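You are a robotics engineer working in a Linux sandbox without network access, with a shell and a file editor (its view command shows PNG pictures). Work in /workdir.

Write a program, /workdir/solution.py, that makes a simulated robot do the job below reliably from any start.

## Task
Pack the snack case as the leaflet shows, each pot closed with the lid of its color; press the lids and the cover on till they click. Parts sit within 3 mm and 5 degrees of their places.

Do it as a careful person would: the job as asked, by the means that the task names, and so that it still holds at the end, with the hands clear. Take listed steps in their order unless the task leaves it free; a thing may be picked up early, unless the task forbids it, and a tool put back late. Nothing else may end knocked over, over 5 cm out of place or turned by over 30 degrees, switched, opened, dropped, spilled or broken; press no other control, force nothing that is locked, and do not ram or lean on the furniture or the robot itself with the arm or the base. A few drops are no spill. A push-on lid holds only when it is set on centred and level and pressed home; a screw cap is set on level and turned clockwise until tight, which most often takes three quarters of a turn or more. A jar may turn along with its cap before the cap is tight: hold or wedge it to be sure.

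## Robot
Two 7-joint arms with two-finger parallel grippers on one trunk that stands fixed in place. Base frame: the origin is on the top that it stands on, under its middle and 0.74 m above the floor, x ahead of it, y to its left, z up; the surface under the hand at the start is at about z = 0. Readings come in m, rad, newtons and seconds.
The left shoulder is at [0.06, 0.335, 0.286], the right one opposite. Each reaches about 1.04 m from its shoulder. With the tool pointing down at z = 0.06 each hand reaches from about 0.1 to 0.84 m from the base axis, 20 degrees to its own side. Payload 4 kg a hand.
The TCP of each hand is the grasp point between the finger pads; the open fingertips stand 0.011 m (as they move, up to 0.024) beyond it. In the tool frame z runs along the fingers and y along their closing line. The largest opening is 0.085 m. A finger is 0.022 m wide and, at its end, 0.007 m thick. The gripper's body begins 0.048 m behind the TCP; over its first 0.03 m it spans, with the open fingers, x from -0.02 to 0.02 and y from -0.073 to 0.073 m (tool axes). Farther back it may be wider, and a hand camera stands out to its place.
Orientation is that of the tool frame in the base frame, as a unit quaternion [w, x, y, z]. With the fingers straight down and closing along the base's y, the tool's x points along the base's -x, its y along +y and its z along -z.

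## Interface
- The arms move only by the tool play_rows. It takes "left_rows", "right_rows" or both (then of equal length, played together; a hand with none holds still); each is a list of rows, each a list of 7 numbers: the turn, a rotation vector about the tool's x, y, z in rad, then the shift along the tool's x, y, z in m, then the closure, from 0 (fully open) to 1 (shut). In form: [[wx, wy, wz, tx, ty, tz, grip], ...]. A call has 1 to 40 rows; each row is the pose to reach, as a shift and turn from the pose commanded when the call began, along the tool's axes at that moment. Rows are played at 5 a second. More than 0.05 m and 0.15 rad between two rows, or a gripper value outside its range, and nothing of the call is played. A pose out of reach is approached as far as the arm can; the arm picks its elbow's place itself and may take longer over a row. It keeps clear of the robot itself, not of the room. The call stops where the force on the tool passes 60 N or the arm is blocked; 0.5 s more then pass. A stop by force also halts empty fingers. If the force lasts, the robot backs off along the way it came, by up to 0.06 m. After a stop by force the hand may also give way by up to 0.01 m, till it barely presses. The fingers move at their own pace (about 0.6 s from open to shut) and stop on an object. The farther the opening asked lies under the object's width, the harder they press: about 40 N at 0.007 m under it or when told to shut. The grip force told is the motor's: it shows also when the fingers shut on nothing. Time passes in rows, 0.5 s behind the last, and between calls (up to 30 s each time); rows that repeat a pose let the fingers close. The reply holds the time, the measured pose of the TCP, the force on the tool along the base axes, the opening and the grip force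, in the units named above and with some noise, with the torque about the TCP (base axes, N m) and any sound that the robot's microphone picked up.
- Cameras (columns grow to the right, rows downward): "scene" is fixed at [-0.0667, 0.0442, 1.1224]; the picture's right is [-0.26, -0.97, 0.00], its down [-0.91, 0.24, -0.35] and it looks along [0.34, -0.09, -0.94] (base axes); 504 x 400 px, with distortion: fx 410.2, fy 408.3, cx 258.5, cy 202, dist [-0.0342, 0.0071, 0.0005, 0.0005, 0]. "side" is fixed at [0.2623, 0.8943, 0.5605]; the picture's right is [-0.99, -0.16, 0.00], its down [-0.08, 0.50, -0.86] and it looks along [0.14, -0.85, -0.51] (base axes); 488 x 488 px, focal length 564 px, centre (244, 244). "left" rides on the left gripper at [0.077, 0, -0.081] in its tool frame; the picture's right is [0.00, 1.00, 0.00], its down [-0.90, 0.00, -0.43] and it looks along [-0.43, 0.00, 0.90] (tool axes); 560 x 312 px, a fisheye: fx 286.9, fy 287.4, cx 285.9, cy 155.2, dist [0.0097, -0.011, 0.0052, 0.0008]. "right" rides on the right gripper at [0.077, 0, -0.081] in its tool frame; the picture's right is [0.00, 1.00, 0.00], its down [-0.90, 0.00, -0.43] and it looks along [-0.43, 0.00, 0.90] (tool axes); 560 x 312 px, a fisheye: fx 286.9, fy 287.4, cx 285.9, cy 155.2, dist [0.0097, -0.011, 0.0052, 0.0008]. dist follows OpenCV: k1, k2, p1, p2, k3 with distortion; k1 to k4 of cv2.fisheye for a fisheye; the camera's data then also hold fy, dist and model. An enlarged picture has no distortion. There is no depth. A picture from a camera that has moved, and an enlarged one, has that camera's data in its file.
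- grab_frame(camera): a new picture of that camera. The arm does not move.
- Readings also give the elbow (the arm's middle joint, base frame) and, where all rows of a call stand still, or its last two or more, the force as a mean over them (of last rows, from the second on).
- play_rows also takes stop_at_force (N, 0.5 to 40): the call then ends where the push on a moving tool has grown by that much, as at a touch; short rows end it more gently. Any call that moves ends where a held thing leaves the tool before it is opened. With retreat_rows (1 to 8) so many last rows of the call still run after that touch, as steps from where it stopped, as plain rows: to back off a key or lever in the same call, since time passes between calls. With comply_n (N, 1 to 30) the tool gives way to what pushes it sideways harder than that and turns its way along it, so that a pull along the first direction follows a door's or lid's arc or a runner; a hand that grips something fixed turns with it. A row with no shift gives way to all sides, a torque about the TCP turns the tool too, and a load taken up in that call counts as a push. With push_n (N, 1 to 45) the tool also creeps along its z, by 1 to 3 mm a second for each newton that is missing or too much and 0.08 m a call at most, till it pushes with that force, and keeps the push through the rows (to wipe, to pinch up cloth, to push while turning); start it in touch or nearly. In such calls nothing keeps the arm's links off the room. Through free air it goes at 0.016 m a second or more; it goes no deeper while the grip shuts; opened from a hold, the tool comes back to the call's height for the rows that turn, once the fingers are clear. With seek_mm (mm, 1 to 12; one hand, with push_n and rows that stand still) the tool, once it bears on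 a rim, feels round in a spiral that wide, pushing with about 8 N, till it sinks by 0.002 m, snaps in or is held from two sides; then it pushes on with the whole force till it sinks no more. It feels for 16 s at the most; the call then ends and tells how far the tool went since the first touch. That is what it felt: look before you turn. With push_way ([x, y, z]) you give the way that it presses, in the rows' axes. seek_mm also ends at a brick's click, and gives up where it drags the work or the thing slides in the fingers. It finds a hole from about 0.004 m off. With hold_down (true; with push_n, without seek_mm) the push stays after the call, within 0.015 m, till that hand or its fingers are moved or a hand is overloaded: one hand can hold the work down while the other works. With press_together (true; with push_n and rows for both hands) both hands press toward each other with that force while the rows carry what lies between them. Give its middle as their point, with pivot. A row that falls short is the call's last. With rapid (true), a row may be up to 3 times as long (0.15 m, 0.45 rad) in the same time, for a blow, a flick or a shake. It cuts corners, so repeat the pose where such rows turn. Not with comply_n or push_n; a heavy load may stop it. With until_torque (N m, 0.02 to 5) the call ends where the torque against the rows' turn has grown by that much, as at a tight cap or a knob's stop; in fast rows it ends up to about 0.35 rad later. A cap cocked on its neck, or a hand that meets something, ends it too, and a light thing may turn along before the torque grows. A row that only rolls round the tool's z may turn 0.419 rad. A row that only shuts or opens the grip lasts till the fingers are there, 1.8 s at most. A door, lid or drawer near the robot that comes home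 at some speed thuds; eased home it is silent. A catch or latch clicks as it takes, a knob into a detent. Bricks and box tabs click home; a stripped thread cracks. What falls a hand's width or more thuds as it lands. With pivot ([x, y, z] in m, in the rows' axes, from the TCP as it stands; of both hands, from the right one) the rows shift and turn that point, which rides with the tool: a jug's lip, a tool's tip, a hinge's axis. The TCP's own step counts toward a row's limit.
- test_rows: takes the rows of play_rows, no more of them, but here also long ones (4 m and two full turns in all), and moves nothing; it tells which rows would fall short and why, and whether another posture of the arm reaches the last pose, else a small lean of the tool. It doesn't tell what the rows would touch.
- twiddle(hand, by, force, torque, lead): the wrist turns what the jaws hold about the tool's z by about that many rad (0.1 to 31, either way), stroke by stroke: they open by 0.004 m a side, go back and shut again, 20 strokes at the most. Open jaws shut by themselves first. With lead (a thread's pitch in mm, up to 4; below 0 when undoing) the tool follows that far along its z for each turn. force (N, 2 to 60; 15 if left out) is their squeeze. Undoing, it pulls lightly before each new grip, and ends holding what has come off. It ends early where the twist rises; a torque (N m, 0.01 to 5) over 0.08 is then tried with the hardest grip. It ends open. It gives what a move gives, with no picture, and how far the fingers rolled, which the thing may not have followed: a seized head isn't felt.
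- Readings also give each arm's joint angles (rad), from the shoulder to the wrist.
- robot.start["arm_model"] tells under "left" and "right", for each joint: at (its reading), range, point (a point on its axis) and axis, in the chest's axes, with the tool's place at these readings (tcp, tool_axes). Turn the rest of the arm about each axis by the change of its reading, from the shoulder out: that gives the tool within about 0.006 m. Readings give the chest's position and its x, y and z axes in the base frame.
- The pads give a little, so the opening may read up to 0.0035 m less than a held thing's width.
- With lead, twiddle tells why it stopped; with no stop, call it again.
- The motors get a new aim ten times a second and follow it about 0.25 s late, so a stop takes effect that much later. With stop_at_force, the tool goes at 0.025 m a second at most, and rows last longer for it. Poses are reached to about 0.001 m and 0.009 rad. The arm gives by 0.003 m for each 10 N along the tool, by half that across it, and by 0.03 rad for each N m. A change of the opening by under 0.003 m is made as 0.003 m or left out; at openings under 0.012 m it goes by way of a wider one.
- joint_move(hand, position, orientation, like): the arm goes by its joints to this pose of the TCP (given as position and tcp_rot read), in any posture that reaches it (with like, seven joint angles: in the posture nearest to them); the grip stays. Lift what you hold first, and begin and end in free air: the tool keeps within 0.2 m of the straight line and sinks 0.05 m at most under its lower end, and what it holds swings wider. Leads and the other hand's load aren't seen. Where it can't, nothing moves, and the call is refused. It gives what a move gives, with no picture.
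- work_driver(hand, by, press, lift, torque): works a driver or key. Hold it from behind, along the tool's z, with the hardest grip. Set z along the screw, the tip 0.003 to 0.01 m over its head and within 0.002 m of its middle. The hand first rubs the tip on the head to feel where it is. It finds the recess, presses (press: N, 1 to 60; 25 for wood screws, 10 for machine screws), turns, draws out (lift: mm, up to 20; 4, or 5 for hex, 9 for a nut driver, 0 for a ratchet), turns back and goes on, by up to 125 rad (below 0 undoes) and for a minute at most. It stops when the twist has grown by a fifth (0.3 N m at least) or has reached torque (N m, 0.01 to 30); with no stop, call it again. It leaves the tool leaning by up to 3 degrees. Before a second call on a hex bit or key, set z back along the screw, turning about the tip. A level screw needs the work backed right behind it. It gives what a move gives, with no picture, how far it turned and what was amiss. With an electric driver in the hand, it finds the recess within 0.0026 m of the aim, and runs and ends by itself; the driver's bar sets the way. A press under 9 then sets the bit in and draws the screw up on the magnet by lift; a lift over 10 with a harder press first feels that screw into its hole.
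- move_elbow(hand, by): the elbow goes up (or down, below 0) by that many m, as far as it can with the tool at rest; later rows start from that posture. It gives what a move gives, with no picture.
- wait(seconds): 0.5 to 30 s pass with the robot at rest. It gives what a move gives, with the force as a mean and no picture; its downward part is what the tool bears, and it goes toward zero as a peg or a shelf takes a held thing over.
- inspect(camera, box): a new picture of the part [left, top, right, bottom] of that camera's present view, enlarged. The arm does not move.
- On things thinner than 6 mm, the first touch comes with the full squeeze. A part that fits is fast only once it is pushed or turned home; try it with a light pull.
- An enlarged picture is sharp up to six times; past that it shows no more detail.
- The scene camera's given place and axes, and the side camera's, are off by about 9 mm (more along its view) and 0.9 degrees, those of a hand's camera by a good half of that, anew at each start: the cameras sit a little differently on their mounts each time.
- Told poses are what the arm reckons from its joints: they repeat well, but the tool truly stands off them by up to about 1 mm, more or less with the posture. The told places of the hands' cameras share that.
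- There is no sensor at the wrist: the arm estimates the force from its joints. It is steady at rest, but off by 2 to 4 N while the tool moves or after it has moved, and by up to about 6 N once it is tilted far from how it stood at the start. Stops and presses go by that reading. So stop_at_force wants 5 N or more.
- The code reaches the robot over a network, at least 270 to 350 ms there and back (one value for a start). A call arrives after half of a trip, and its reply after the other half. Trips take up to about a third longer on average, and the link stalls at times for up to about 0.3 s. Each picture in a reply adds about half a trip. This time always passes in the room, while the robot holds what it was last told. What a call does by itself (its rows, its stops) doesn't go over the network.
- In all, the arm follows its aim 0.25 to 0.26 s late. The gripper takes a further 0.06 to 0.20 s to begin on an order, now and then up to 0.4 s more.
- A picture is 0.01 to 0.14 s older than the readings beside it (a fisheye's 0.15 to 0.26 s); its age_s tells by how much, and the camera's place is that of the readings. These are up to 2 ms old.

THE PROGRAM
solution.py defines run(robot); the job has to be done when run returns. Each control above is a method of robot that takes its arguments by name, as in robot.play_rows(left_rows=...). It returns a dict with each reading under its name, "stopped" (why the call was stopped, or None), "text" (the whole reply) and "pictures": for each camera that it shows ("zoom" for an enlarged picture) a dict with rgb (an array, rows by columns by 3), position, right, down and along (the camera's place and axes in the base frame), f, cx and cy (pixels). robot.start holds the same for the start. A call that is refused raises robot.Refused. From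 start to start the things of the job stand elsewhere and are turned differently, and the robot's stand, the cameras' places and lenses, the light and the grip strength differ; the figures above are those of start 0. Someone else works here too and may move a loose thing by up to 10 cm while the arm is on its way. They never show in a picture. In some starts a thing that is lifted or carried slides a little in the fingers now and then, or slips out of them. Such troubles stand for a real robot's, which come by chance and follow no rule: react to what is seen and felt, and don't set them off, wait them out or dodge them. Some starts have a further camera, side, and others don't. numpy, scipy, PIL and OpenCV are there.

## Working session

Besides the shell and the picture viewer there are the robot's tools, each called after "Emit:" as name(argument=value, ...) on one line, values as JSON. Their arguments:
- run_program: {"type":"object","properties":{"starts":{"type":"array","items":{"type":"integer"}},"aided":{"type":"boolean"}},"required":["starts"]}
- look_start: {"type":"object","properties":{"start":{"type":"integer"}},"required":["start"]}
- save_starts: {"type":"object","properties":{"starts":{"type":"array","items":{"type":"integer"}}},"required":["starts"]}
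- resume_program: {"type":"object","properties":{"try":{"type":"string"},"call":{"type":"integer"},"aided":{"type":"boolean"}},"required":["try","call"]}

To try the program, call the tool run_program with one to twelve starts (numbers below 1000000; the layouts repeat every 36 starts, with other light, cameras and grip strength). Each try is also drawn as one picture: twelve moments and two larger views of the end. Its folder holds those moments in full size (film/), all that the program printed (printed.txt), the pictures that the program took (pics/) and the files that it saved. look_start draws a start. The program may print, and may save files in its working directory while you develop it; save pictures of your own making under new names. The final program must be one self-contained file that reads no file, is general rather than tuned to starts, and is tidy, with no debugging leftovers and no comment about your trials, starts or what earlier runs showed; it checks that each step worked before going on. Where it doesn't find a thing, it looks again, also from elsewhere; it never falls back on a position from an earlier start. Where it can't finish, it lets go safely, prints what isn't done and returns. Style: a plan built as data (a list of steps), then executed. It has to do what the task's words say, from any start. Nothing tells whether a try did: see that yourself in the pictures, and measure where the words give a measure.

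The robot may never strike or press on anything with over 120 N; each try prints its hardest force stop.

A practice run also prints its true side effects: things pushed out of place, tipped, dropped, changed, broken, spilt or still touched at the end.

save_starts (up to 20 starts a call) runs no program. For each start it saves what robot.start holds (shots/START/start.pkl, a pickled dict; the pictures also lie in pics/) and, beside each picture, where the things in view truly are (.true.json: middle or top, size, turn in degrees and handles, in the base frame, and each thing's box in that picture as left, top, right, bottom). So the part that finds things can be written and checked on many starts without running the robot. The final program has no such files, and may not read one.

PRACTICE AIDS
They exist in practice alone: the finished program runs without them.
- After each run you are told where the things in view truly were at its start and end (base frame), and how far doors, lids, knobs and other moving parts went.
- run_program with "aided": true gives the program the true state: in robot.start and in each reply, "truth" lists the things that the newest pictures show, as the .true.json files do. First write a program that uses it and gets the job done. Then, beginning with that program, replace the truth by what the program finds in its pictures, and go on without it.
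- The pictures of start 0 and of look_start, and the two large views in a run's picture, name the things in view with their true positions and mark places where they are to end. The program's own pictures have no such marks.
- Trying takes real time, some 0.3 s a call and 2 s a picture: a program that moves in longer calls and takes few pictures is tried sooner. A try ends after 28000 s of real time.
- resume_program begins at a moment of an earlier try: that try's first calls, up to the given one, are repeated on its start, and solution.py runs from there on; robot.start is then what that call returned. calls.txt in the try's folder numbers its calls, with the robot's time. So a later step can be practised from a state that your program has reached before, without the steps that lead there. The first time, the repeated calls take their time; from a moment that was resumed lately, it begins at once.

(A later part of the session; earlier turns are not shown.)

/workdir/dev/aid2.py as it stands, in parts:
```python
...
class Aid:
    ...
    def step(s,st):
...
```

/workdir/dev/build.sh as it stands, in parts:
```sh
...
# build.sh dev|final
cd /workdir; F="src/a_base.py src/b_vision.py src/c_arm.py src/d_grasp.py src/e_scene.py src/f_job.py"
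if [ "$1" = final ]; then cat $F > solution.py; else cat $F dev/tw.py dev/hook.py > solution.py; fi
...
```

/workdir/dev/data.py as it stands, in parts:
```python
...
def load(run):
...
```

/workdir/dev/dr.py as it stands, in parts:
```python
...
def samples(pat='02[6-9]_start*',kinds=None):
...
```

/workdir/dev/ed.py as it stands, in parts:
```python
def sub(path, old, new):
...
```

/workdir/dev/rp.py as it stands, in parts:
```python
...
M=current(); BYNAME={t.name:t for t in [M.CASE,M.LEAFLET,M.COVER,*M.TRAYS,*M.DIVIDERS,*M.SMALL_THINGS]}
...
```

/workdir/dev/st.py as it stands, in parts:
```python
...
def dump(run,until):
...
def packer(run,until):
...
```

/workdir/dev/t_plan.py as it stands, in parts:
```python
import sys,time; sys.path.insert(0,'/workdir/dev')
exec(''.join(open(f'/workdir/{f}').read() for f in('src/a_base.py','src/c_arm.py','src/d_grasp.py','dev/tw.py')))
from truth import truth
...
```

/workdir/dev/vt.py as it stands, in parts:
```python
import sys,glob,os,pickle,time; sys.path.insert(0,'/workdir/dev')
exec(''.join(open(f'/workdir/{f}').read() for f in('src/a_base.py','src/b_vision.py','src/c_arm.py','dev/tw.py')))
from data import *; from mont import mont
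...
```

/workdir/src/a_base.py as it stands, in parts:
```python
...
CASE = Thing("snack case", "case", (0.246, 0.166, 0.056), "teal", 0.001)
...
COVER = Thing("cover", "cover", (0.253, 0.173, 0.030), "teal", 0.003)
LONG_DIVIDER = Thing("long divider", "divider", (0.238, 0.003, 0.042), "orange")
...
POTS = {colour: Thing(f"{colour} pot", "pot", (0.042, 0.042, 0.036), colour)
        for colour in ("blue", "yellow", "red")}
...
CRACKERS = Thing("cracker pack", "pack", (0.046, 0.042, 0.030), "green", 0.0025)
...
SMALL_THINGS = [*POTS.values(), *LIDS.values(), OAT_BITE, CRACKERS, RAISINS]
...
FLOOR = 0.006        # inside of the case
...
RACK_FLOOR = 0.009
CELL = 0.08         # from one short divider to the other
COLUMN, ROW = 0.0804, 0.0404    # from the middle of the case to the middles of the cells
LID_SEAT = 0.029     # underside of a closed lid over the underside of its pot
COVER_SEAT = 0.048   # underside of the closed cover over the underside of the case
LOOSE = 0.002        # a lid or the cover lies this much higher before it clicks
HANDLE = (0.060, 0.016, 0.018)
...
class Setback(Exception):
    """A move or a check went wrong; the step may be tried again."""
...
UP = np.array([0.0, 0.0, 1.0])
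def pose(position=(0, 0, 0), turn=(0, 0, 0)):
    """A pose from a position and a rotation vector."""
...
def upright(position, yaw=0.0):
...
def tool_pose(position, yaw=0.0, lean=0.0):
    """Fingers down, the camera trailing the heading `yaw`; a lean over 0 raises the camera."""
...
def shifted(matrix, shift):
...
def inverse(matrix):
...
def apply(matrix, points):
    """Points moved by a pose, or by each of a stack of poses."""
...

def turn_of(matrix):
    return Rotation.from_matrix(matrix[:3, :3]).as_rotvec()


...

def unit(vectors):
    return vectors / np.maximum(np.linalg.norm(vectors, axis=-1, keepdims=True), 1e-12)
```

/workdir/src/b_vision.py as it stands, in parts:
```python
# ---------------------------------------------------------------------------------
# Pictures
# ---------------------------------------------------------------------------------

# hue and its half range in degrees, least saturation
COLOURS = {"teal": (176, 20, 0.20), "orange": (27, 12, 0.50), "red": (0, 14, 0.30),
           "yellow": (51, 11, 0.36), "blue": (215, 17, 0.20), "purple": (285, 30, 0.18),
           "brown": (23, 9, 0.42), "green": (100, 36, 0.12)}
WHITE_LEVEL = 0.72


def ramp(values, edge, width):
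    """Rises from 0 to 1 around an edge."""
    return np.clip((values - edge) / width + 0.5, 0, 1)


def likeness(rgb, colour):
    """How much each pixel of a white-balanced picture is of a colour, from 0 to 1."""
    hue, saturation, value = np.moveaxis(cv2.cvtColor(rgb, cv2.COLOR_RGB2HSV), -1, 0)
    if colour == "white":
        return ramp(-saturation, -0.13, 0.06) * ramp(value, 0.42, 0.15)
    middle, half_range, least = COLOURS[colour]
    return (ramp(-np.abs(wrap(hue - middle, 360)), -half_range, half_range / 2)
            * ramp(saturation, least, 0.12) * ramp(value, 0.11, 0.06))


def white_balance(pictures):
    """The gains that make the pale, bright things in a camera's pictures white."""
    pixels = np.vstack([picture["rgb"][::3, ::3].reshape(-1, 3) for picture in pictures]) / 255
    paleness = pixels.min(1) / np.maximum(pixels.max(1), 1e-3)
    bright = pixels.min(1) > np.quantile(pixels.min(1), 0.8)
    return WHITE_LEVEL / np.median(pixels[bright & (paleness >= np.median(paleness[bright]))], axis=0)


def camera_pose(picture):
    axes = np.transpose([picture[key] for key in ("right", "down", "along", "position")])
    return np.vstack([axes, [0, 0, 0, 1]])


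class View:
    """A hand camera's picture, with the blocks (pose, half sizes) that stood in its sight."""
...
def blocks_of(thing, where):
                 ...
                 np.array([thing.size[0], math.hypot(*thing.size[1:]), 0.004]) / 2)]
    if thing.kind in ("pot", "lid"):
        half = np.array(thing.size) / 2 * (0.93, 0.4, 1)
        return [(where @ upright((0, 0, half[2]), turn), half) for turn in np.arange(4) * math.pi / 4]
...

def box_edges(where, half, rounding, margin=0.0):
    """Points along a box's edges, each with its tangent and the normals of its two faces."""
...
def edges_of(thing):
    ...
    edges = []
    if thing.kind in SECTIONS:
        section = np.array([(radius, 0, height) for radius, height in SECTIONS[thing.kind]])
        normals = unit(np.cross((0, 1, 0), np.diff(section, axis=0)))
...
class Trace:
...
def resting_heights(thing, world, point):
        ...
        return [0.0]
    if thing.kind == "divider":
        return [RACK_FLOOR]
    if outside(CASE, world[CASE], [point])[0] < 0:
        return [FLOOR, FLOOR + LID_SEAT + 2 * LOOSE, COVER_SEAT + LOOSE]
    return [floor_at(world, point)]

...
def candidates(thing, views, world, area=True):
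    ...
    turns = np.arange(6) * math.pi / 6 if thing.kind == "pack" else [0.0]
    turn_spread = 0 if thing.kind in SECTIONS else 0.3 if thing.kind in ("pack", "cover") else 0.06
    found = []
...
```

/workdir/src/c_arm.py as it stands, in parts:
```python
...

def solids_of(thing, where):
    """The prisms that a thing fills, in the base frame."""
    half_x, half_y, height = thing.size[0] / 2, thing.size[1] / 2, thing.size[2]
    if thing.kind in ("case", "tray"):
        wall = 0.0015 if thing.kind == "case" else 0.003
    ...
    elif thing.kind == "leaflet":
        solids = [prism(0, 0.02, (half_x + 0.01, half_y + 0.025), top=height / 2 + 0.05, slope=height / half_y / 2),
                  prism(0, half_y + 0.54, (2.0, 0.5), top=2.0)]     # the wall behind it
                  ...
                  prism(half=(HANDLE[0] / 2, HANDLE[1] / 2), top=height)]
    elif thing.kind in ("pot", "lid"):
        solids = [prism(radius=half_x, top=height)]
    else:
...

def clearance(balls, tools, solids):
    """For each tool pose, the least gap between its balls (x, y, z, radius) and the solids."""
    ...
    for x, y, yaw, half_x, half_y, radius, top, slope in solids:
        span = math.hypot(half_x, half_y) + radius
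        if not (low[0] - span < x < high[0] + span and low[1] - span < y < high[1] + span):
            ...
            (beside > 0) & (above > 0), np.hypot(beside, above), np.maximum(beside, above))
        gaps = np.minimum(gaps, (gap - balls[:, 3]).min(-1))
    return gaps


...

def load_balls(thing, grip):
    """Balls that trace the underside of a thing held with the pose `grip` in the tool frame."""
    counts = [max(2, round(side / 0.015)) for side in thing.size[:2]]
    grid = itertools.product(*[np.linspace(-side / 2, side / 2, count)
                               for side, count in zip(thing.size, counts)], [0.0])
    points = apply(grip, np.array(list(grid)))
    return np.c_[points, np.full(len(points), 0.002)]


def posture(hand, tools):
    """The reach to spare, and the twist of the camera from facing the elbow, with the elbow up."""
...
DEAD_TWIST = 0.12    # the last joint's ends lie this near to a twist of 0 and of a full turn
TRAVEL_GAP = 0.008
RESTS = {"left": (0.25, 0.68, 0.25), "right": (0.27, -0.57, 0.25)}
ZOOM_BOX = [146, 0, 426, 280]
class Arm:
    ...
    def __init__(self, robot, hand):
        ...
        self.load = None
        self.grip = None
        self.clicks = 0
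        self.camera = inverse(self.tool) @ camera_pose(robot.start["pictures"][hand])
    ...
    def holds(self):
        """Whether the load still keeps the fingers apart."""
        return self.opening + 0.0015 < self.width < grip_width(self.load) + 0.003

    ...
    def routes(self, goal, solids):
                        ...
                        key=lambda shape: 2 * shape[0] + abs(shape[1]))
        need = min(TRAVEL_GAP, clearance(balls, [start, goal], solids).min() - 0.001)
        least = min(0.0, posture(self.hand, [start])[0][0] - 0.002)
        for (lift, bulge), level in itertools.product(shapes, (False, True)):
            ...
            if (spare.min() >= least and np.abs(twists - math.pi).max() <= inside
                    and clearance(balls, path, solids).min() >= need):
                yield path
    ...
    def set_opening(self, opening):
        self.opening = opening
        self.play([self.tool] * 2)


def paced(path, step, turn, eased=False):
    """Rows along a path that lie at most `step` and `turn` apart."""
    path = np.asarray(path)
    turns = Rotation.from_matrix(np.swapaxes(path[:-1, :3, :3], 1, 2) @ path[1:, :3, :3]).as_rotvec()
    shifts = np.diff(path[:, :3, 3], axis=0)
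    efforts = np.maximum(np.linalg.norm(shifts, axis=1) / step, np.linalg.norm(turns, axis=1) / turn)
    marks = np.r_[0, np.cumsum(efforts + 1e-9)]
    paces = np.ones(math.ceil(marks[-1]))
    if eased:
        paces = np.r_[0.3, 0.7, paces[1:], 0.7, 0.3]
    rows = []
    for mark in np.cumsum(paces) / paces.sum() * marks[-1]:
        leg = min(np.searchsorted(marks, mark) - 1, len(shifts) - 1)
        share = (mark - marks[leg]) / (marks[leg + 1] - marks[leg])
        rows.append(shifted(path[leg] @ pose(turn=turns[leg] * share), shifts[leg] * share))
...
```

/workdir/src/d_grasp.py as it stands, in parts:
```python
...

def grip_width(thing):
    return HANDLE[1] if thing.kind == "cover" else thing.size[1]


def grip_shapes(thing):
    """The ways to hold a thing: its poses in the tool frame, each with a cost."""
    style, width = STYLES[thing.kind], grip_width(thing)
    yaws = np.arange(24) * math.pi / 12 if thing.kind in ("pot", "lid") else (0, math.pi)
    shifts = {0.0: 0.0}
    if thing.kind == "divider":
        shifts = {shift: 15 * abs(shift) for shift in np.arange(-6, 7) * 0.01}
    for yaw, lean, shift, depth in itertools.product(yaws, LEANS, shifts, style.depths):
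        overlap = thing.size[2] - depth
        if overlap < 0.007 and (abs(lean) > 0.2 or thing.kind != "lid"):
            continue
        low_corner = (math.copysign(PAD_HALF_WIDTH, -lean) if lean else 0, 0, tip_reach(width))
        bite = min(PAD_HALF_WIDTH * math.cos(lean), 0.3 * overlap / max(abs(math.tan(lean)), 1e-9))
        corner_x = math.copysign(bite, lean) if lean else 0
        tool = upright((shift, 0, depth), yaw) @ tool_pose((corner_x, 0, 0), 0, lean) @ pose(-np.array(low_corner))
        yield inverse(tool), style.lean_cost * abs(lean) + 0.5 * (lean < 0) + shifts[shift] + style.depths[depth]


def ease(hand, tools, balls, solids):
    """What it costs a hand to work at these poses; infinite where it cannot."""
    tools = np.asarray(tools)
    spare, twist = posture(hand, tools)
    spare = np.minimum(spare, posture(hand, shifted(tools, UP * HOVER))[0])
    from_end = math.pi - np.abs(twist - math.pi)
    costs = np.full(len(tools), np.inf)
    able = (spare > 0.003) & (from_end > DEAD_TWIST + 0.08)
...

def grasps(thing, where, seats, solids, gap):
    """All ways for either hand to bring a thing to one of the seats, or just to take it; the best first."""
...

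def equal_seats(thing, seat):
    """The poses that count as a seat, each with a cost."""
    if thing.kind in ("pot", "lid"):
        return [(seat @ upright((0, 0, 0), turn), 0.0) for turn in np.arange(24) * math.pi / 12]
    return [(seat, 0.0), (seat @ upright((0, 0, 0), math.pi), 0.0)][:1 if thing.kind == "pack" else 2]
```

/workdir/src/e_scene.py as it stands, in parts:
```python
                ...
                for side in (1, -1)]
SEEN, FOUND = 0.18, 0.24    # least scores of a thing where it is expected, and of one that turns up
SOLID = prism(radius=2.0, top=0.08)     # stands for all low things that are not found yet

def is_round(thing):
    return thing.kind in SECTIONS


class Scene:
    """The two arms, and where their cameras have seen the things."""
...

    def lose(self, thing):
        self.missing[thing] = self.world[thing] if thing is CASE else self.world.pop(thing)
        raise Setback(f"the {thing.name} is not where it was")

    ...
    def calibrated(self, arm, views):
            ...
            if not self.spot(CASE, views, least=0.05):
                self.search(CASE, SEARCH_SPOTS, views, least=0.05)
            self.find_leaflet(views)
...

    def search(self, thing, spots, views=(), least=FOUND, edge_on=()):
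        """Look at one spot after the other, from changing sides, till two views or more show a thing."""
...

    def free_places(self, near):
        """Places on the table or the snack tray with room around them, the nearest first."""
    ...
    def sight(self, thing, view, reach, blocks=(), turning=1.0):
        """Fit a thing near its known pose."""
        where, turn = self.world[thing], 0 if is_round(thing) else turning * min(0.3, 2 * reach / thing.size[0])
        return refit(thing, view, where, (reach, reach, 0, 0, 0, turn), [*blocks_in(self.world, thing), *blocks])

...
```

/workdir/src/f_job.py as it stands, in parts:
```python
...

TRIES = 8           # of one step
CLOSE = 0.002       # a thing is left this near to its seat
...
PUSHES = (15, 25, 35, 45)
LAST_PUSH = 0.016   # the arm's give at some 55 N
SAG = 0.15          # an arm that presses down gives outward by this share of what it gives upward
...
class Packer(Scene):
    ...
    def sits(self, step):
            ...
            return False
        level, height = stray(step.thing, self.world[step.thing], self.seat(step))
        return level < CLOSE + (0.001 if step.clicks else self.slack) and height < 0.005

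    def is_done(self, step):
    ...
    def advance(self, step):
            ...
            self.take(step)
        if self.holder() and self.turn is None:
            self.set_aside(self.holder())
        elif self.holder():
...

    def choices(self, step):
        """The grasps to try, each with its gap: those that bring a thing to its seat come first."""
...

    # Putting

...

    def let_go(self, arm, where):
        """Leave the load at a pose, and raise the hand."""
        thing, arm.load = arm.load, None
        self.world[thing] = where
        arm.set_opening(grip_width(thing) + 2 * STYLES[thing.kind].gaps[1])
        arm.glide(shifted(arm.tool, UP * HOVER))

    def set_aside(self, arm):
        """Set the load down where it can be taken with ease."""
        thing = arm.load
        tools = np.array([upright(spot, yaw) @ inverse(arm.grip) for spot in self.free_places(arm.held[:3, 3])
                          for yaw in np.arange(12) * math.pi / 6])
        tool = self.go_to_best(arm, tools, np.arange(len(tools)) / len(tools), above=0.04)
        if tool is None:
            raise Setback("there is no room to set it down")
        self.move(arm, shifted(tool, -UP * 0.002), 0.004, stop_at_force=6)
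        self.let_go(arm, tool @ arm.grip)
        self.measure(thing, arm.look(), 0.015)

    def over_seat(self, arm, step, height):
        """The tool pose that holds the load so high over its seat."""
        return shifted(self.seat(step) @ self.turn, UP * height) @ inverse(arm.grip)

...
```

```bash
cd /workdir/dev && cat > e.py <<'EOF'
from ed import *
# ---- base
sub('src/a_base.py','''def unit(vectors):''','''def turn_between(one, other):
    """The shortest turn from one unit vector to another."""
    return unit(np.cross(one, other)) * math.acos(np.clip(np.dot(one, other), -1, 1))


def turned(matrix, turn, pivot):
    """A pose turned about a point, both given in its own frame."""
    return matrix @ pose(pivot, turn) @ pose(-np.asarray(pivot))


def unit(vectors):''')
sub('src/a_base.py','''def turn_of(matrix):''','''def is_upright(matrix):
    return tilt_of(matrix) < 0.01


def turn_of(matrix):''')
# ---- vision
sub('src/b_vision.py','''def box_edges(''','''def is_round(thing):
    return thing.kind in SECTIONS


def box_edges(''')
sub('src/e_scene.py','''def is_round(thing):
    return thing.kind in SECTIONS


''','')
s=open('/workdir/src/b_vision.py').read().replace('    if thing.kind in SECTIONS:\n        section','    if is_round(thing):\n        section').replace('0 if thing.kind in SECTIONS else','0 if is_round(thing) else').replace('if thing.kind in ("pot", "lid"):\n        half','if is_round(thing):\n        half')
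s=s.rstrip('\n')+'''


# ---------------------------------------------------------------------------------
# Things that may have fallen over
# ---------------------------------------------------------------------------------

UNSEEN_PRINT = 0.62     # a face that matches a pack's print less well is not its top


def corners_of(thing, where):
    return apply(where, np.array(list(itertools.product((-0.5, 0.5), (-0.5, 0.5), (0, 1)))) * thing.size)


def attitudes(thing, yaw):
    """Turns that come near to each way in which a thing may lie, but for half turns."""
    faces, yaws, (roll, pitch) = np.diag((1, 1, 0)) * math.pi / 2, np.arange(6) * math.pi / 6, (0.52, 0.52)
    if thing.kind == "divider":
        faces, yaws, pitch = faces[::2], [0], 0.15
    elif thing.kind == "cover":
        faces, roll, pitch = faces[2:], 0.25, 0.25
    slants = [(0, 0, 0), (roll, 0, 0), (-roll, 0, 0), (0, pitch, 0), (0, -pitch, 0)]
    found = []
    for slant, face, turn in itertools.product(slants, faces, yaws):
        attitude = upright((0, 0, 0), yaw + turn) @ pose(turn=slant) @ pose(turn=face)
        if not (is_round(thing) and any(abs(attitude[:3, 2] @ other[:3, 2]) > 0.97 for other in found)):
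            found.append(attitude)
    return found


def fit_freely(thing, views, guess, shift, blocks):
    """Fit a thing's outline with all its shifts and turns."""
    turn = min(18 * shift, 0.25)
    swing = turn * min(1, 0.065 / (HANDLE if thing is COVER else thing.size)[0])
    return fit(thing, views, guess, (shift, shift, shift, turn, swing, swing), blocks, guess[:3, :3])


def rim_match(thing, views, where, blocks):
    """How well the inner rim of a pot or a lid shows."""
    edges = joined(trace(view, thing, where, 0.002, blocks) for view in views)
    if edges is None:
        return 0.0
    on_rim = np.isclose(np.linalg.norm(apply(inverse(where), edges.points)[:, :2], axis=1), INNER_RIMS[thing.kind][0])
    return edges.match(np.zeros(len(on_rim)), 0.0006)[1][on_rim].sum() / max(on_rim.sum(), 10)


def notch_contrast(divider, view, where):
    """How clearly the notches show: in the long divider's upper edge, in a short one's lower edge."""
    places, heights = ((-CELL / 2, CELL / 2), (0.027, 0.038)) if divider is LONG_DIVIDER else ((0,), (0.004, 0.015))
    face = math.copysign(divider.size[1] / 2, apply(inverse(where), [view.eye])[0, 1])
    lines = apply(where, [[(x + aside, face, z) for aside in np.linspace(-0.006, 0.006, 13)]
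                          for x in places for z in np.linspace(*heights, 5)])
    lab = cv2.cvtColor(view.colours(lines), cv2.COLOR_RGB2Lab).mean(0)
    return np.linalg.norm(lab - np.median(lab, axis=0), axis=1).max() * view.sees(lines).mean()


def right_way_round(thing, views, sighting, blocks):
    """Of a sighting and its half turns, the one that the rim, the print or the notches bear out."""
    def evidence(way):
        if is_round(thing):
            return way.score + rim_match(thing, views, way.where, blocks) / 2
        if thing.kind == "pack":
            return print_match(thing, views, way.where) or UNSEEN_PRINT
        return sum(notch_contrast(thing, view, way.where) for view in views) * (1 + 2 * (way.where[2, 2] > 0.9))

    half_turns = math.pi * np.eye(3)[:{"pack": 3, "cover": 0}.get(thing.kind, 1)]
    ways = [sighting] + [fit_freely(thing, views, turned(sighting.where, turn, UP * thing.size[2] / 2),
                                    0.004 if is_round(thing) else 0.001, blocks) for turn in half_turns]
    return max(ways, key=evidence) if len(ways) > 1 else sighting


def levelled(thing, views, where, world):
    """The pose set upright, and down on what it stands on, if it is nearly so."""
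    if tilt_of(where) > 0.1:
        return where
    x, y, z = middle_of(thing, where) - UP * thing.size[2] / 2
    height = min(resting_heights(thing, world, (x, y, 0)), key=lambda height: abs(height - z))
    where = upright((x, y, height if abs(height - z) < 0.004 else z), yaw_of(where))
    return fit(thing, views, where, (0.002, 0.002, 0, 0, 0, 0.02), blocks_in(world, thing)).where


def lying_anyhow(thing, views, world, spots, heights, hints=()):
    """The best sighting of a thing that lies in any way near one of the spots, its lowest point at one of the heights."""
    def worth(sighting):
        return sighting.score * min(1, sighting.points / 100)

    blocks, found = blocks_in(world, thing), list(hints)
    for spot, height in itertools.product(spots, heights):
        for attitude in attitudes(thing, yaw_of(spot)):
            corners = corners_of(thing, attitude)
            guess = shifted(attitude, (*(spot[:2, 3] - corners.mean(0)[:2]), height - corners[:, 2].min()))
            found.append(fit_freely(thing, views, guess, 0.014, blocks))
    for count, shift in ((16, 0.008), (8, 0.004), (4, 0.002)):
        found = sorted(found, key=worth)[-count:]
        found += [fit_freely(thing, views, sighting.where, shift, blocks) for sighting in found]
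    best = right_way_round(thing, views, max(found, key=worth), blocks)
    return Sighting(levelled(thing, views, best.where, world), worth(best), best.points)
'''
open('/workdir/src/b_vision.py','w').write(s)
sub('src/b_vision.py','''    if thing.kind == "divider":
        return [RACK_FLOOR]
    if outside(CASE, world[CASE], [point])[0] < 0:
        return [FLOOR, FLOOR + LID_SEAT + 2 * LOOSE, COVER_SEAT + LOOSE]
    return [floor_at(world, point)]''','''    if outside(CASE, world[CASE], [point])[0] < 0:
        return {"lid": [FLOOR, FLOOR + LID_SEAT + LOOSE], "cover": [COVER_SEAT + LOOSE]}.get(thing.kind, [FLOOR])
    return [RACK_FLOOR if thing.kind == "divider" else floor_at(world, point)]''')
# ---- arm
sub('src/c_arm.py','top=height / 2 + 0.05, slope','top=height / 2 + 0.065, slope')
sub('src/c_arm.py','''    half_x, half_y, height = thing.size[0] / 2, thing.size[1] / 2, thing.size[2]
''','''    if not is_upright(where):
        return box_around(thing, where)
    half_x, half_y, height = thing.size[0] / 2, thing.size[1] / 2, thing.size[2]
''')
sub('src/c_arm.py','''    elif thing.kind in ("pot", "lid"):
        solids''','''    elif is_round(thing):
        solids''')
sub('src/c_arm.py','''def solids_of(''','''def box_around(thing, where):
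    """One prism that holds a tilted thing."""
    longest = max(where[:2, :3].T * np.array(thing.size)[:, None], key=np.linalg.norm)
    level = upright(middle_of(thing, where), math.atan2(*longest[::-1]))
    half = corners_of(thing, inverse(level) @ where).max(0)
    return np.array([[*level[:2, 3], yaw_of(level), *half[:2], 0, level[2, 3] + half[2], 0]])


def solids_of(''')
between('src/c_arm.py','''def clearance(balls''','''        span = math.hypot(half_x''','''def gaps_between(balls, tools, solids):
    """For each solid and each tool pose, the least gap to the tool's balls (x, y, z, radius)."""
    points = apply(np.asarray(tools), balls[:, :3])
    gaps = np.ones((len(solids), len(points)))
    low, high = points.min((0, 1)) - 0.08, points.max((0, 1)) + 0.08
    for index, (x, y, yaw, half_x, half_y, radius, top, slope) in enumerate(solids):
''')
sub('src/c_arm.py','''        gaps = np.minimum(gaps, (gap - balls[:, 3]).min(-1))
    return gaps
''','''        gaps[index] = (gap - balls[:, 3]).min(-1)
    return gaps


def clearance(balls, tools, solids):
    return gaps_between(balls, tools, solids).min(0)
''')
between('src/c_arm.py','''def load_balls(''','''def posture(''','''def load_balls(thing, grip):
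    """Balls that trace a thing held with the pose `grip` in the tool frame."""
    counts = [max(2, round(side / 0.015)) for side in thing.size[:2]]
    grid = itertools.product(*[np.linspace(-side / 2, side / 2, count)
                               for side, count in zip(thing.size, counts)], (0, thing.size[2]))
    points = apply(grip, np.array(list(grid)))
    return np.c_[points, np.full(len(points), 0.002)]


''')
sub('src/c_arm.py','''TRAVEL_GAP = 0.008
''','''TRAVEL_GAP, LEAFLET_GAP = 0.008, 0.025
''')
sub('src/c_arm.py','''        need = min(TRAVEL_GAP, clearance(balls, [start, goal], solids).min() - 0.001)
''','''        needs = np.minimum(np.where(solids[:, -1], LEAFLET_GAP, TRAVEL_GAP),
                           gaps_between(balls, [start, goal], solids).min(1) - 0.001)
''')
sub('src/c_arm.py','''and clearance(balls, path, solids).min() >= need):''','''and np.all(gaps_between(balls, path, solids).min(1) >= needs)):''')
sub('src/c_arm.py','''        self.grip = None
''','''        self.grip = None            # the load's pose in the tool frame
        self.span = None            # the load's width between the fingers
''')
sub('src/c_arm.py','grip_width(self.load) + 0.003','self.span + 0.003')
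sub('src/c_arm.py','''        self.play([self.tool] * 2)
''','''        self.play([self.tool] * 2)

    def clasp(self, thing, grip):
        """Close the fingers on a thing, and open them again unless they hold it; tells whether they do."""
        opening = self.opening
        self.load, self.grip = thing, flattened(thing, grip)
        self.span = width_in(thing, self.grip)
        self.set_opening(max(0, self.span - (BRITTLE_SQUEEZE if thing is CRACKERS else STYLES[thing.kind].squeeze)))
        if not self.holds():
            self.load = None
            self.set_opening(opening)
        return self.load is not None

    def release(self, gap):
        self.load = None
        self.set_opening(self.span + 2 * gap)
''')
# ---- grasp
between('src/d_grasp.py','''def grip_width(thing):''','''def grip_shapes(''','''def grip_width(thing):
    return HANDLE[1] if thing.kind == "cover" else thing.size[1]


def grip_middle(thing):
    return UP * (thing.size[2] - HANDLE[2] / 2 if thing.kind == "cover" else thing.size[2] / 2)


def width_in(thing, grip):
    """A thing's width along the line on which the fingers close."""
    across = np.abs(grip[1, :3])
    if is_round(thing):
        return math.hypot(*across[:2]) * thing.size[0] + across[2] * thing.size[2]
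    return across @ (HANDLE if thing.kind == "cover" else thing.size)


def flattened(thing, grip):
    """A thing's pose in the tool frame once the pads have turned it flat between them."""
    across = grip[1, :3]
    flat = unit(across * ((1, 1, 0) if is_round(thing) else np.abs(across) == np.abs(across).max()))
    return turned(grip, turn_between(flat, across), grip_middle(thing))


def can_stand(grip):
    """Whether the hand can lean far enough to set its load down upright."""
    return tilt_of(grip) > math.pi - 0.8


''')
sub('src/d_grasp.py','"""The ways to hold a thing: its','"""The ways to hold an upright thing: its')
sub('src/d_grasp.py','''if thing.kind in ("pot", "lid") else (0, math.pi)''','''if is_round(thing) else (0, math.pi)''')
sub('src/d_grasp.py','''def ease(''','''def rough_grips(thing, where):
    """The ways to hold a thing that has fallen over, from above and by its middle; a divider nearer to an end."""
    headings = np.arctan2(where[1, :3], where[0, :3])
    yaws = headings[2] + np.arange(24) * math.pi / 12 if is_round(thing) else np.add.outer(
        headings, np.arange(4) * math.pi / 2).ravel()
    shifts = (-0.06, -0.03, 0.03, 0.06) if thing.kind == "divider" else (0,)
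    low = max(corners_of(thing, where)[:, 2].min(), 0) + 0.001 * (thing.kind != "divider")
    for yaw, lean, shift, depth in itertools.product(yaws, LEANS, shifts, (0.006, 0.002)):
        middle = apply(where, [grip_middle(thing) + (shift, 0, 0)])[0]
        depth = min(depth, (middle[2] - low - PAD_HALF_WIDTH * abs(math.sin(lean))) / math.cos(lean))
        grip = inverse(tool_pose(middle, yaw, lean)) @ where
        flat = flattened(thing, grip)
        askew = np.linalg.norm(turn_of(inverse(grip) @ flat))
        if askew < (0.3 if is_round(thing) else 0.8) and width_in(thing, grip) < 0.066 and depth > -0.002:
            turning = math.pi - tilt_of(flat) if can_stand(flat) else 1.5 + 20 * (0.06 - abs(shift)) * bool(shift)
            yield (shifted(grip, UP * (tip_reach(width_in(thing, flat)) - depth)),
                   6 * askew + 3 * abs(lean) + 2 * turning - 200 * depth)


def ease(''')
between('src/d_grasp.py','''def grasps(''','''def equal_seats(''','''def with_seats(hand, thing, grips, costs, seats, solids):
    """Grips as grasps, each with the seat that is easiest for it, if there are seats."""
    grips, costs = grips[np.isfinite(costs)], costs[np.isfinite(costs)]
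    if not (seats and len(grips)):
        return [Grasp(hand, grip, None, cost) for grip, cost in zip(grips, costs)]
    leaving = hand_balls(grip_width(thing) + 2 * STYLES[thing.kind].gaps[1])
    totals = costs + np.array([ease(hand, seat @ inverse(grips), leaving, solids) for seat in seats])
    return [Grasp(hand, grip, seats[best], cost)
            for grip, best, cost in zip(grips, totals.argmin(0), totals.min(0)) if np.isfinite(cost)]


def grasps(thing, where, seats, solids, gap):
    """All ways for either hand to bring a thing to one of the seats, or just to take it; the best first."""
    shapes = list(grip_shapes(thing) if is_upright(where) else rough_grips(thing, where))
    widths = [math.ceil(width_in(thing, grip) / 0.001 - 0.01) * 0.001 for grip, _ in shapes]
    found = []
    for hand, width in itertools.product(SHOULDERS, set(widths)):
        grips, costs = map(np.array, zip(*itertools.compress(shapes, np.equal(widths, width))))
        taking = np.vstack([hand_balls(width + 2 * gap), hand_balls(width + 0.001)])
        costs = costs + ease(hand, where @ inverse(grips), taking, solids)
        found += with_seats(hand, thing, grips, costs, seats, solids)
    return sorted(found, key=lambda grasp: grasp.cost)


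''')
between('src/d_grasp.py','''def equal_seats(''',None,'''def equal_seats(thing, seat):
    """The poses that count as a seat; a pack's print has to face as the leaflet shows."""
    count = 24 if is_round(thing) else 1 if thing.kind == "pack" else 2
    return [seat @ upright((0, 0, 0), 2 * math.pi * index / count) for index in range(count)]


# ---------------------------------------------------------------------------------
# From hand to hand
# ---------------------------------------------------------------------------------

MEETING = np.array([0.36, 0.0, 0.27])
BACK = pose((0, 0, -0.09))      # from where a hand comes straight in
PASSING_GAP = 0.006


def station(arm, tool):
    """The pose with the fingers down, beside the meeting place, from which a hand swings to a tool pose."""
    swing = pose(MEETING + (0, arm.side * 0.22, 0), turn_between(tool[:3, 2], -UP))
    return swing @ shifted(tool, -tool[:3, 3])


def receiving_grasps(giver, taker, seats, solids):
    """The grasps on a hand's load that keep the other hand clear of it, the best first."""
    thing = giver.load
    grips, costs = map(np.array, zip(*grip_shapes(thing)))
    balls = hand_balls(grip_width(thing) + 2 * PASSING_GAP)
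    gaps = np.ones(len(grips))
    for where, half in [*finger_blocks(np.eye(4), giver.span + PASSING_GAP), *body_blocks(np.eye(4))]:
        for back in (0, 0.015, 0.035):
            points = apply(inverse(where) @ giver.grip @ inverse(grips), balls[:, :3] - UP * back)
            beyond = np.linalg.norm(np.maximum(np.abs(points) - half, 0), axis=-1)
            gaps = np.minimum(gaps, (beyond - balls[:, 3]).min(1))
    costs = np.where(gaps > 0.0005, costs + 400 * np.maximum(0.008 - gaps, 0), np.inf)
    return sorted(with_seats(taker.hand, thing, grips, costs, seats, solids), key=lambda grasp: grasp.cost)


def meetings(giver, taker, between, solids):
    """The giver's tool poses at which the hands face each other, the taker's tool being at `between` from it."""
    facing = pose(turn=turn_between(unit(UP - between[:3, 2]), (0, -giver.side, 0)))
    tools = np.array([pose(MEETING, (0, spin, 0)) @ facing for spin in np.arange(24) * math.pi / 12])
    costs = 4 * tools[:, 2, 2]
    for arm, poses in ((giver, tools), (taker, tools @ between)):
        costs += ease(arm.hand, poses, arm.balls(), solids) + 0.2 * np.abs(posture(arm.hand, poses)[1] - math.pi)
    return [tools[index] for index in np.argsort(costs) if np.isfinite(costs[index])]


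''')
# ---- scene
sub('src/e_scene.py','''SEEN, FOUND = 0.18, 0.24    # least scores of a thing where it is expected, and of one that turns up''',
'''SEEN, FOUND, SURE = 0.18, 0.24, 0.31    # least scores of a thing: where it is expected, elsewhere, lying anyhow''')
between('src/e_scene.py','''    def search(self''','''    def free_places(''','''    def examine(self, thing, where, expected):
        """Look at a place from three sides, and note how a thing lies there; tells whether it does."""
        views, headings = [], [yaw_of(where), yaw_of(where) + math.pi] if thing.kind == "divider" else []
        for _ in range(3):
            view = self.look_over(where[:3, 3], 0.3 if thing is CASE else 0.22, shun=headings)
            if view:
                views.append(view)
                headings.append(math.atan2(*(where[:3, 3] - view.eye)[1::-1]))
        if thing is CASE or len(views) < 2:
            return self.spot(thing, views)
        self.measure_case(views[0], needed=False)
        area = np.linalg.norm(MAP[..., :2] - where[:2, 3], axis=-1) < 0.13
        hints = candidates(thing, views, self.world, area)
        groups = [[patch.where] for patch in colour_spots(thing, views, self.world, area)[:3]]
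        if expected:
            groups.append([shifted(where, (x, y, 0)) for x, y in itertools.product((0, -0.025, 0.025), repeat=2)])
        for spots in groups:
            beneath = self.solids()[gaps_between(np.zeros((1, 4)), spots, self.solids()).min(1) < thing.size[0] / 2]
            heights = np.arange(0.005, min(beneath[:, 6].max(initial=0.006), 0.06), 0.02)
            sighting = lying_anyhow(thing, views, self.world, spots, heights, hints[:3])
            if sighting.score > SURE:
                self.world[thing] = sighting.where
                return True
        return False

    def search(self, thing, spots, views=()):
        """Look at one spot after the other, and examine the patches of a thing's colour, till it is found."""
        examined = []
        for spot in spots:
            views = [*views, *filter(None, [self.look_over(np.array(spot))])]
            others = {other: where for other, where in self.world.items() if other is not thing}
            for patch in colour_spots(thing, views, others, True)[:3]:
                if all(distance(patch.where, other) > 0.05 for other in examined):
                    examined.append(patch.where)
                    if self.examine(thing, patch.where, expected=False):
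                        return
        raise Setback(f"the {thing.name} is nowhere to be seen")

    def find_missing(self):
        for thing, last in list(self.missing.items()):
            if not self.examine(thing, last, expected=True):
                self.search(thing, [last[:2, 3], *sorted(SEARCH_SPOTS, key=lambda spot: math.dist(spot, last[:2, 3]))])
            del self.missing[thing]

''')
sub('src/e_scene.py','self.search(CASE, SEARCH_SPOTS, views, least=0.05)','self.search(CASE, SEARCH_SPOTS, views)')
sub('src/e_scene.py','''        where, turn = self.world[thing], 0 if is_round(thing) else turning * min(0.3, 2 * reach / thing.size[0])
''','''        where = self.world[thing]
        turn = 0 if is_round(thing) and is_upright(where) else turning * min(0.3, 2 * reach / thing.size[0])
''')
sub('src/e_scene.py','''    def lose(self, thing):
        self.missing[thing] = self.world[thing] if thing is CASE else self.world.pop(thing)
''','''    def doubt(self, thing):
        """Have a thing looked for anew before the work goes on."""
        self.missing[thing] = self.world[thing] if thing is CASE else self.world.pop(thing)

    def lose(self, thing):
        self.doubt(thing)
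''')
# ---- job
sub('src/f_job.py','TRIES = 8 ','TRIES = 12')
sub('src/f_job.py','LAST_PUSH = 0.016   # the arm\'s give at some 55 N','LAST_PUSH = 0.014   # the arm\'s give at some 50 N')
sub('src/f_job.py','''and height < 0.005
''','''and height < 0.005 and is_upright(where)
''')
sub('src/f_job.py','''        level, height = stray(step.thing, self.world[step.thing], self.seat(step))
        return level <''','''        where = self.world[step.thing]
        level, height = stray(step.thing, where, self.seat(step))
        return level <''')
sub('src/f_job.py','''        if self.holder() and self.turn is None:
''','''        if self.holder() and not can_stand(self.holder().grip):
            self.hand_over(self.holder(), step)
        if self.holder() and self.turn is None:
''')
between('src/f_job.py','''    def choices(self, step):''','''    # Putting''','''    def seats(self, step):
        return equal_seats(step.thing, self.seat(step))

    def choices(self, step):
        """The grasps to try, each with its gap: those that bring a thing to its seat come first."""
        thing, where = step.thing, self.world[step.thing]
        beneath = [other for other in (step.support, POTS.get(thing.colour)) if other and other.kind == "pot"]
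        solids, small = self.solids(thing, *beneath), thing in SMALL_THINGS
        aims = [self.seats(step), []][:1 + small] if is_upright(where) else [[]]
        for seats, gap in itertools.product(aims, STYLES[thing.kind].gaps):
            fit_for_use = [grasp for grasp in grasps(thing, where, seats, solids, gap)
                           if not (small and seats and grasp.cost > AWKWARD)
                           and not any(same_pose(where @ inverse(grasp.grip), tool, 0.005, 0.3) for tool in self.tried)]
            for arm in sorted(self.arms, key=lambda arm: bool(fit_for_use) and arm.hand != fit_for_use[0].hand):
                yield from [(arm, grasp, gap) for grasp in fit_for_use if grasp.hand == arm.hand][:10]

    def adopt(self, grasp, step):
        self.turn = None if grasp.seat is None else inverse(self.seat(step)) @ grasp.seat

    def approach(self, step):
        """Choose a grasp, and bring its hand over the thing."""
        for arm, grasp, gap in self.choices(step):
            self.park(self.other(arm))
            arm.opening = width_in(step.thing, grasp.grip) + 2 * gap
            tool = self.world[step.thing] @ inverse(grasp.grip)
            path = arm.route(shifted(tool, UP * HOVER), self.obstacles(arm), then=[tool])
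            if path:
                self.tried.append(tool)
                arm.follow(path)
                self.tried.pop()
                self.adopt(grasp, step)
                return arm, grasp.grip
        self.nudge(step.thing)
        raise Setback("no hand could take it where it lay")

    def take(self, step):
        thing, planned = step.thing, self.world[step.thing]
        arm, grip = self.approach(step)
        self.measure(thing, arm.look(), 0.004 if thing.kind == "divider" else 0.012)
        if stray(thing, self.world[thing], planned)[0] > 0.007:
            raise Setback("it has shifted")
        tool = self.world[thing] @ inverse(grip)
        self.tried.append(tool)
        arm.play(paced([arm.tool, shifted(tool, UP * HOVER * 0.8), tool], 0.01, 0.1), stop_at_force=8)
        self.measure(thing, arm.look(), 0.004)
        off = (inverse(arm.tool) @ self.world[thing] - grip)[:3, 3]
        if np.linalg.norm(off) > 0.003 or not arm.clasp(thing, shifted(grip, off * (1, 0, 1))):
            arm.glide(shifted(tool, UP * HOVER))
            self.lose(thing)
        self.tried.pop()
        del self.world[thing]
        if self.turn is None and thing not in SMALL_THINGS and can_stand(arm.grip):
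            for grasp in with_seats(arm.hand, thing, arm.grip[None], np.zeros(1), self.seats(step), self.solids()):
                self.adopt(grasp, step)
        lift = UP * max(STYLES[thing.kind].carry - corners_of(thing, arm.held)[:, 2].min(), 0.03)
        under_post = clearance(arm.balls(), [arm.tool], ROBOT_SOLIDS[:3])[0] < 0.012
        self.move(arm, shifted(arm.tool, lift + 0.03 * under_post * unit(arm.held[:3, 3] * (1, 1, 0))))

    def nudge(self, thing):
        """Draw a thing under the shut fingertips to where there is more room for them."""
        middle = middle_of(thing, self.world[thing])
        goals = self.free_places(middle)[:1]
        if thing in self.contents() and thing in SMALL_THINGS:
            goals = apply(self.world[CASE], list(itertools.product((-COLUMN, 0, COLUMN), (-ROW, ROW), [0])))
        way = (min(goals, key=lambda goal: math.dist(goal, middle)) - middle) * (1, 1, 0)
        top = (*middle[:2], corners_of(thing, self.world[thing])[:, 2].max() + 0.004)
        angles = np.array(list(itertools.product(np.arange(12) * math.pi / 6, (0, 0.2, -0.2, 0.4, -0.4))))
        tools = np.array([tool_pose(top, *angle) @ pose(-UP * tip_reach(0)) for angle in angles])
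        for arm in self.arms[::1 if middle[1] > 0 else -1]:
            self.park(self.other(arm))
            arm.opening = 0.0
            if self.go_to_best(arm, tools, 4 * np.abs(angles[:, 1]), above=0.03) is not None:
                arm.glide(shifted(arm.tool, -UP * (0.036 + top[2] - middle[2])), 0.004, stop_at_force=6)
                goal = shifted(arm.tool, unit(way) * min(np.linalg.norm(way), 0.04))
                arm.play(paced([arm.tool, goal], 0.002, 0.1) + [goal], push_n=6)
                arm.glide(shifted(arm.tool, UP * HOVER))
                break
        self.tried = []
        self.doubt(thing)

    # Turning over

    def hand_over(self, giver, step):
        """Turn the load right way up by passing it to the other hand."""
        thing, taker = giver.load, self.other(giver)
        self.park(taker)
        taker.opening = grip_width(thing) + 2 * PASSING_GAP
        seats = [] if thing in SMALL_THINGS else self.seats(step)
        for grasp in receiving_grasps(giver, taker, seats, self.solids())[:3]:
            between = giver.grip @ inverse(grasp.grip)
            for tool in meetings(giver, taker, between, self.solids())[:2]:
                with self.swung(giver, [tool]) as there:
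                    with self.swung(taker, [tool @ between @ BACK, tool @ between] if there else []) as met:
                        if met and self.pass_load(giver, taker, grasp.grip):
                            self.adopt(grasp, step)
                            return

    @contextlib.contextmanager
    def swung(self, arm, tools):
        """Have a hand at the first of some poses at the meeting place for a while, if it can reach them all."""
        path = tools and arm.route(station(arm, tools[0]), self.obstacles(arm), then=tools)
        if not path:
            yield False
            return
        arm.follow(path)
        try:
            arm.follow(tools[:1])
            yield True
        finally:
            arm.play(paced([arm.tool, tools[0] @ BACK, station(arm, tools[0])], 0.02, 0.1))

    def pass_load(self, giver, taker, grip):
        thing = giver.load
        blocks = [block for arm in self.arms for block in finger_blocks(arm.tool, arm.width)]
        sighting = fit(thing, [giver.look(), taker.look()], giver.held, (0.008, 0.001, 0.008, 0.05, 0.2, 0.03),
                       blocks, giver.tool[:3, :3])
        if sighting.score > SEEN:
            giver.grip = flattened(thing, inverse(giver.tool) @ sighting.where)
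        tool = giver.held @ inverse(grip)
        taker.glide(tool @ BACK)
        passed = taker.glide(tool, 0.005, stop_at_force=8) and taker.clasp(thing, grip)
        if passed:
            giver.release(PASSING_GAP)
            giver.glide(giver.tool @ BACK, 0.01)
        return passed

''')
between('src/f_job.py','''    def let_go(''','''    def over_seat(''','''    def let_go(self, arm, where):
        """Leave the load at a pose, and raise the hand."""
        self.world[arm.load] = where
        arm.release(STYLES[arm.load.kind].gaps[1])
        arm.glide(shifted(arm.tool, UP * HOVER))

    def set_aside(self, arm):
        """Set the load down where it can be taken with ease; upright, if the grip allows."""
        thing = arm.load
        stance = np.eye(4) if can_stand(arm.grip) else tool_pose((0, 0, 0)) @ arm.grip
        corners = corners_of(thing, stance)
        stance = shifted(stance, (*-corners.mean(0)[:2], -corners[:, 2].min()))
        tools = np.array([upright(spot, yaw) @ stance @ inverse(arm.grip)
                          for spot in self.free_places(arm.held[:3, 3]) for yaw in np.arange(12) * math.pi / 6])
        tool = self.go_to_best(arm, tools, np.arange(len(tools)) / len(tools), above=0.04)
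        if tool is None:
            raise Setback("there is no room to set it down")
        self.move(arm, shifted(tool, -UP * 0.005), 0.004, stop_at_force=6)
        self.let_go(arm, tool @ arm.grip)
        self.doubt(thing)

''')
sub('dev/t_plan.py',"""for f in('src/a_base.py',""","""for f in('src/a_base.py','src/b_vision.py',""")
EOF
python3 e.py && cat > a.py <<'EOF'
from dr import *
import time
from st import packer
P=packer('025_start8',355); R={}
for i,(n,th,V,W,o,d) in enumerate(samples()):
    if i%2!=int(sys.argv[1]): continue
    t=time.time(); c=np.array(o['centre']); P.world=dict(W); it=iter(V[1:4]); P.look_over=lambda *a,**k:next(it); S=[]
    la=M.__dict__.setdefault('LA',M.lying_anyhow)
    def spy(*a): s=la(*a); S.append(round(float(s.score),2)); return s
    M.lying_anyhow=spy
    ok=P.examine(th,M.upright(c+(0.02,-0.015,0),np.radians(o['yaw']+10)),True)
    if not ok: print(n,th.name[:10],'NOT FOUND',S,flush=True); continue
    w=P.world[th]; R[n]=w; tl=np.degrees(M.tilt_of(w)); e=1000*np.linalg.norm(M.middle_of(th,w)-c)
    print(n,th.name[:8],o['tilt'],round(tl),f'e{e:.0f}',S,f'{time.time()-t:.0f}s','BAD' if e>3 or abs(tl-o['tilt'])>6 else '',flush=True)
pickle.dump(R,open(f'/tmp/R{sys.argv[1]}.pkl','wb'))
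EOF
export OMP_NUM_THREADS=1; python3 a.py 0 > /tmp/o0 2>&1 & python3 a.py 1 > /tmp/o1 2>&1; wait; paste -d'|' /tmp/o0 /tmp/o1
```

```text
0.0 blue pot 0 0 e0 [0.36] 4s |0.1 yellow p 87 75 e10 [0.33] 3s BAD
0.2 red pot 180 177 e1 [0.27, 0.55] 48s |0.3 yellow l 165 164 e0 [0.46] 4s 
0.4 red lid 153 151 e1 [0.39] 4s |0.5 oat bite 22 32 e1 [0.38] 8s BAD
0.6 cracker  18 19 e1 [0.21, 0.4] 24s |0.7 raisin b 0 0 e0 [0.49] 8s 
0.8 cover 18 16 e1 [0.55] 6s |11.0 blue pot 180 105 e4 [0.38] 5s BAD
11.1 red pot 0 0 e0 [0.44] 3s |11.3 yellow l 161 162 e1 [0.41] 4s 
11.4 red lid 168 167 e0 [0.44] 4s |11.5 oat bite 90 89 e2 [0.4] 6s 
11.6 cracker  90 89 e1 [0.41] 7s |11.7 cover 5 12 e1 [0.58] 5s BAD
12.0 blue pot 19 18 e1 [0.44] 3s |12.1 yellow p 89 88 e0 [0.43] 5s 
12.2 red pot 87 89 e2 [0.53] 3s |12.3 blue lid 180 177 e1 [0.43] 4s 
12.4 yellow l 0 0 e1 [0.44] 4s |12.5 raisin b 90 90 e1 [0.49] 7s 
12.6 long div 85 84 e1 [0.66] 4s |12.7 first sh 90 90 e0 [0.68] 4s 
12.8 second s 89 89 e0 [0.64] 3s |12.9 cover 3 40 e179 [0.52] 4s BAD
4.0 blue pot 87 86 e1 [0.62] 3s |4.1 red pot 180 177 e1 [0.6] 3s 
4.2 blue lid 180 179 e1 [0.43] 3s |4.4 red lid 180 179 e0 [0.4] 3s 
4.5 oat bite 14 10 e3 [0.38] 6s |4.6 cracker  169 171 e1 [0.26, 0.22, 0.2, 0.34] 79s 
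4.7 raisin b 47 47 e1 [0.27, 0.51] 144s |4.8 cover 14 15 e1 [0.62] 5s 
7.0 blue pot 0 0 e1 [0.43] 3s |7.1 yellow p 87 86 e1 [0.63] 3s 
7.2 red pot NOT FOUND [0.28, 0.28]|7.3 blue lid 180 179 e0 [0.42] 6s 
7.4 yellow l 180 179 e1 [0.43] 3s |7.5 red lid 180 179 e1 [0.41] 3s 
7.7 cracker  163 165 e0 [0.44] 6s |7.8 raisin b 10 10 e1 [0.51] 7s 
7.9 long div 97 98 e1 [0.59] 3s |7.10 first sh 90 90 e1 [0.64] 3s 
7.11 second s 92 90 e1 [0.65] 3s |7.12 cover 5 0 e2 [0.12, 0.12, 0.12, 0.55] 48s 
```

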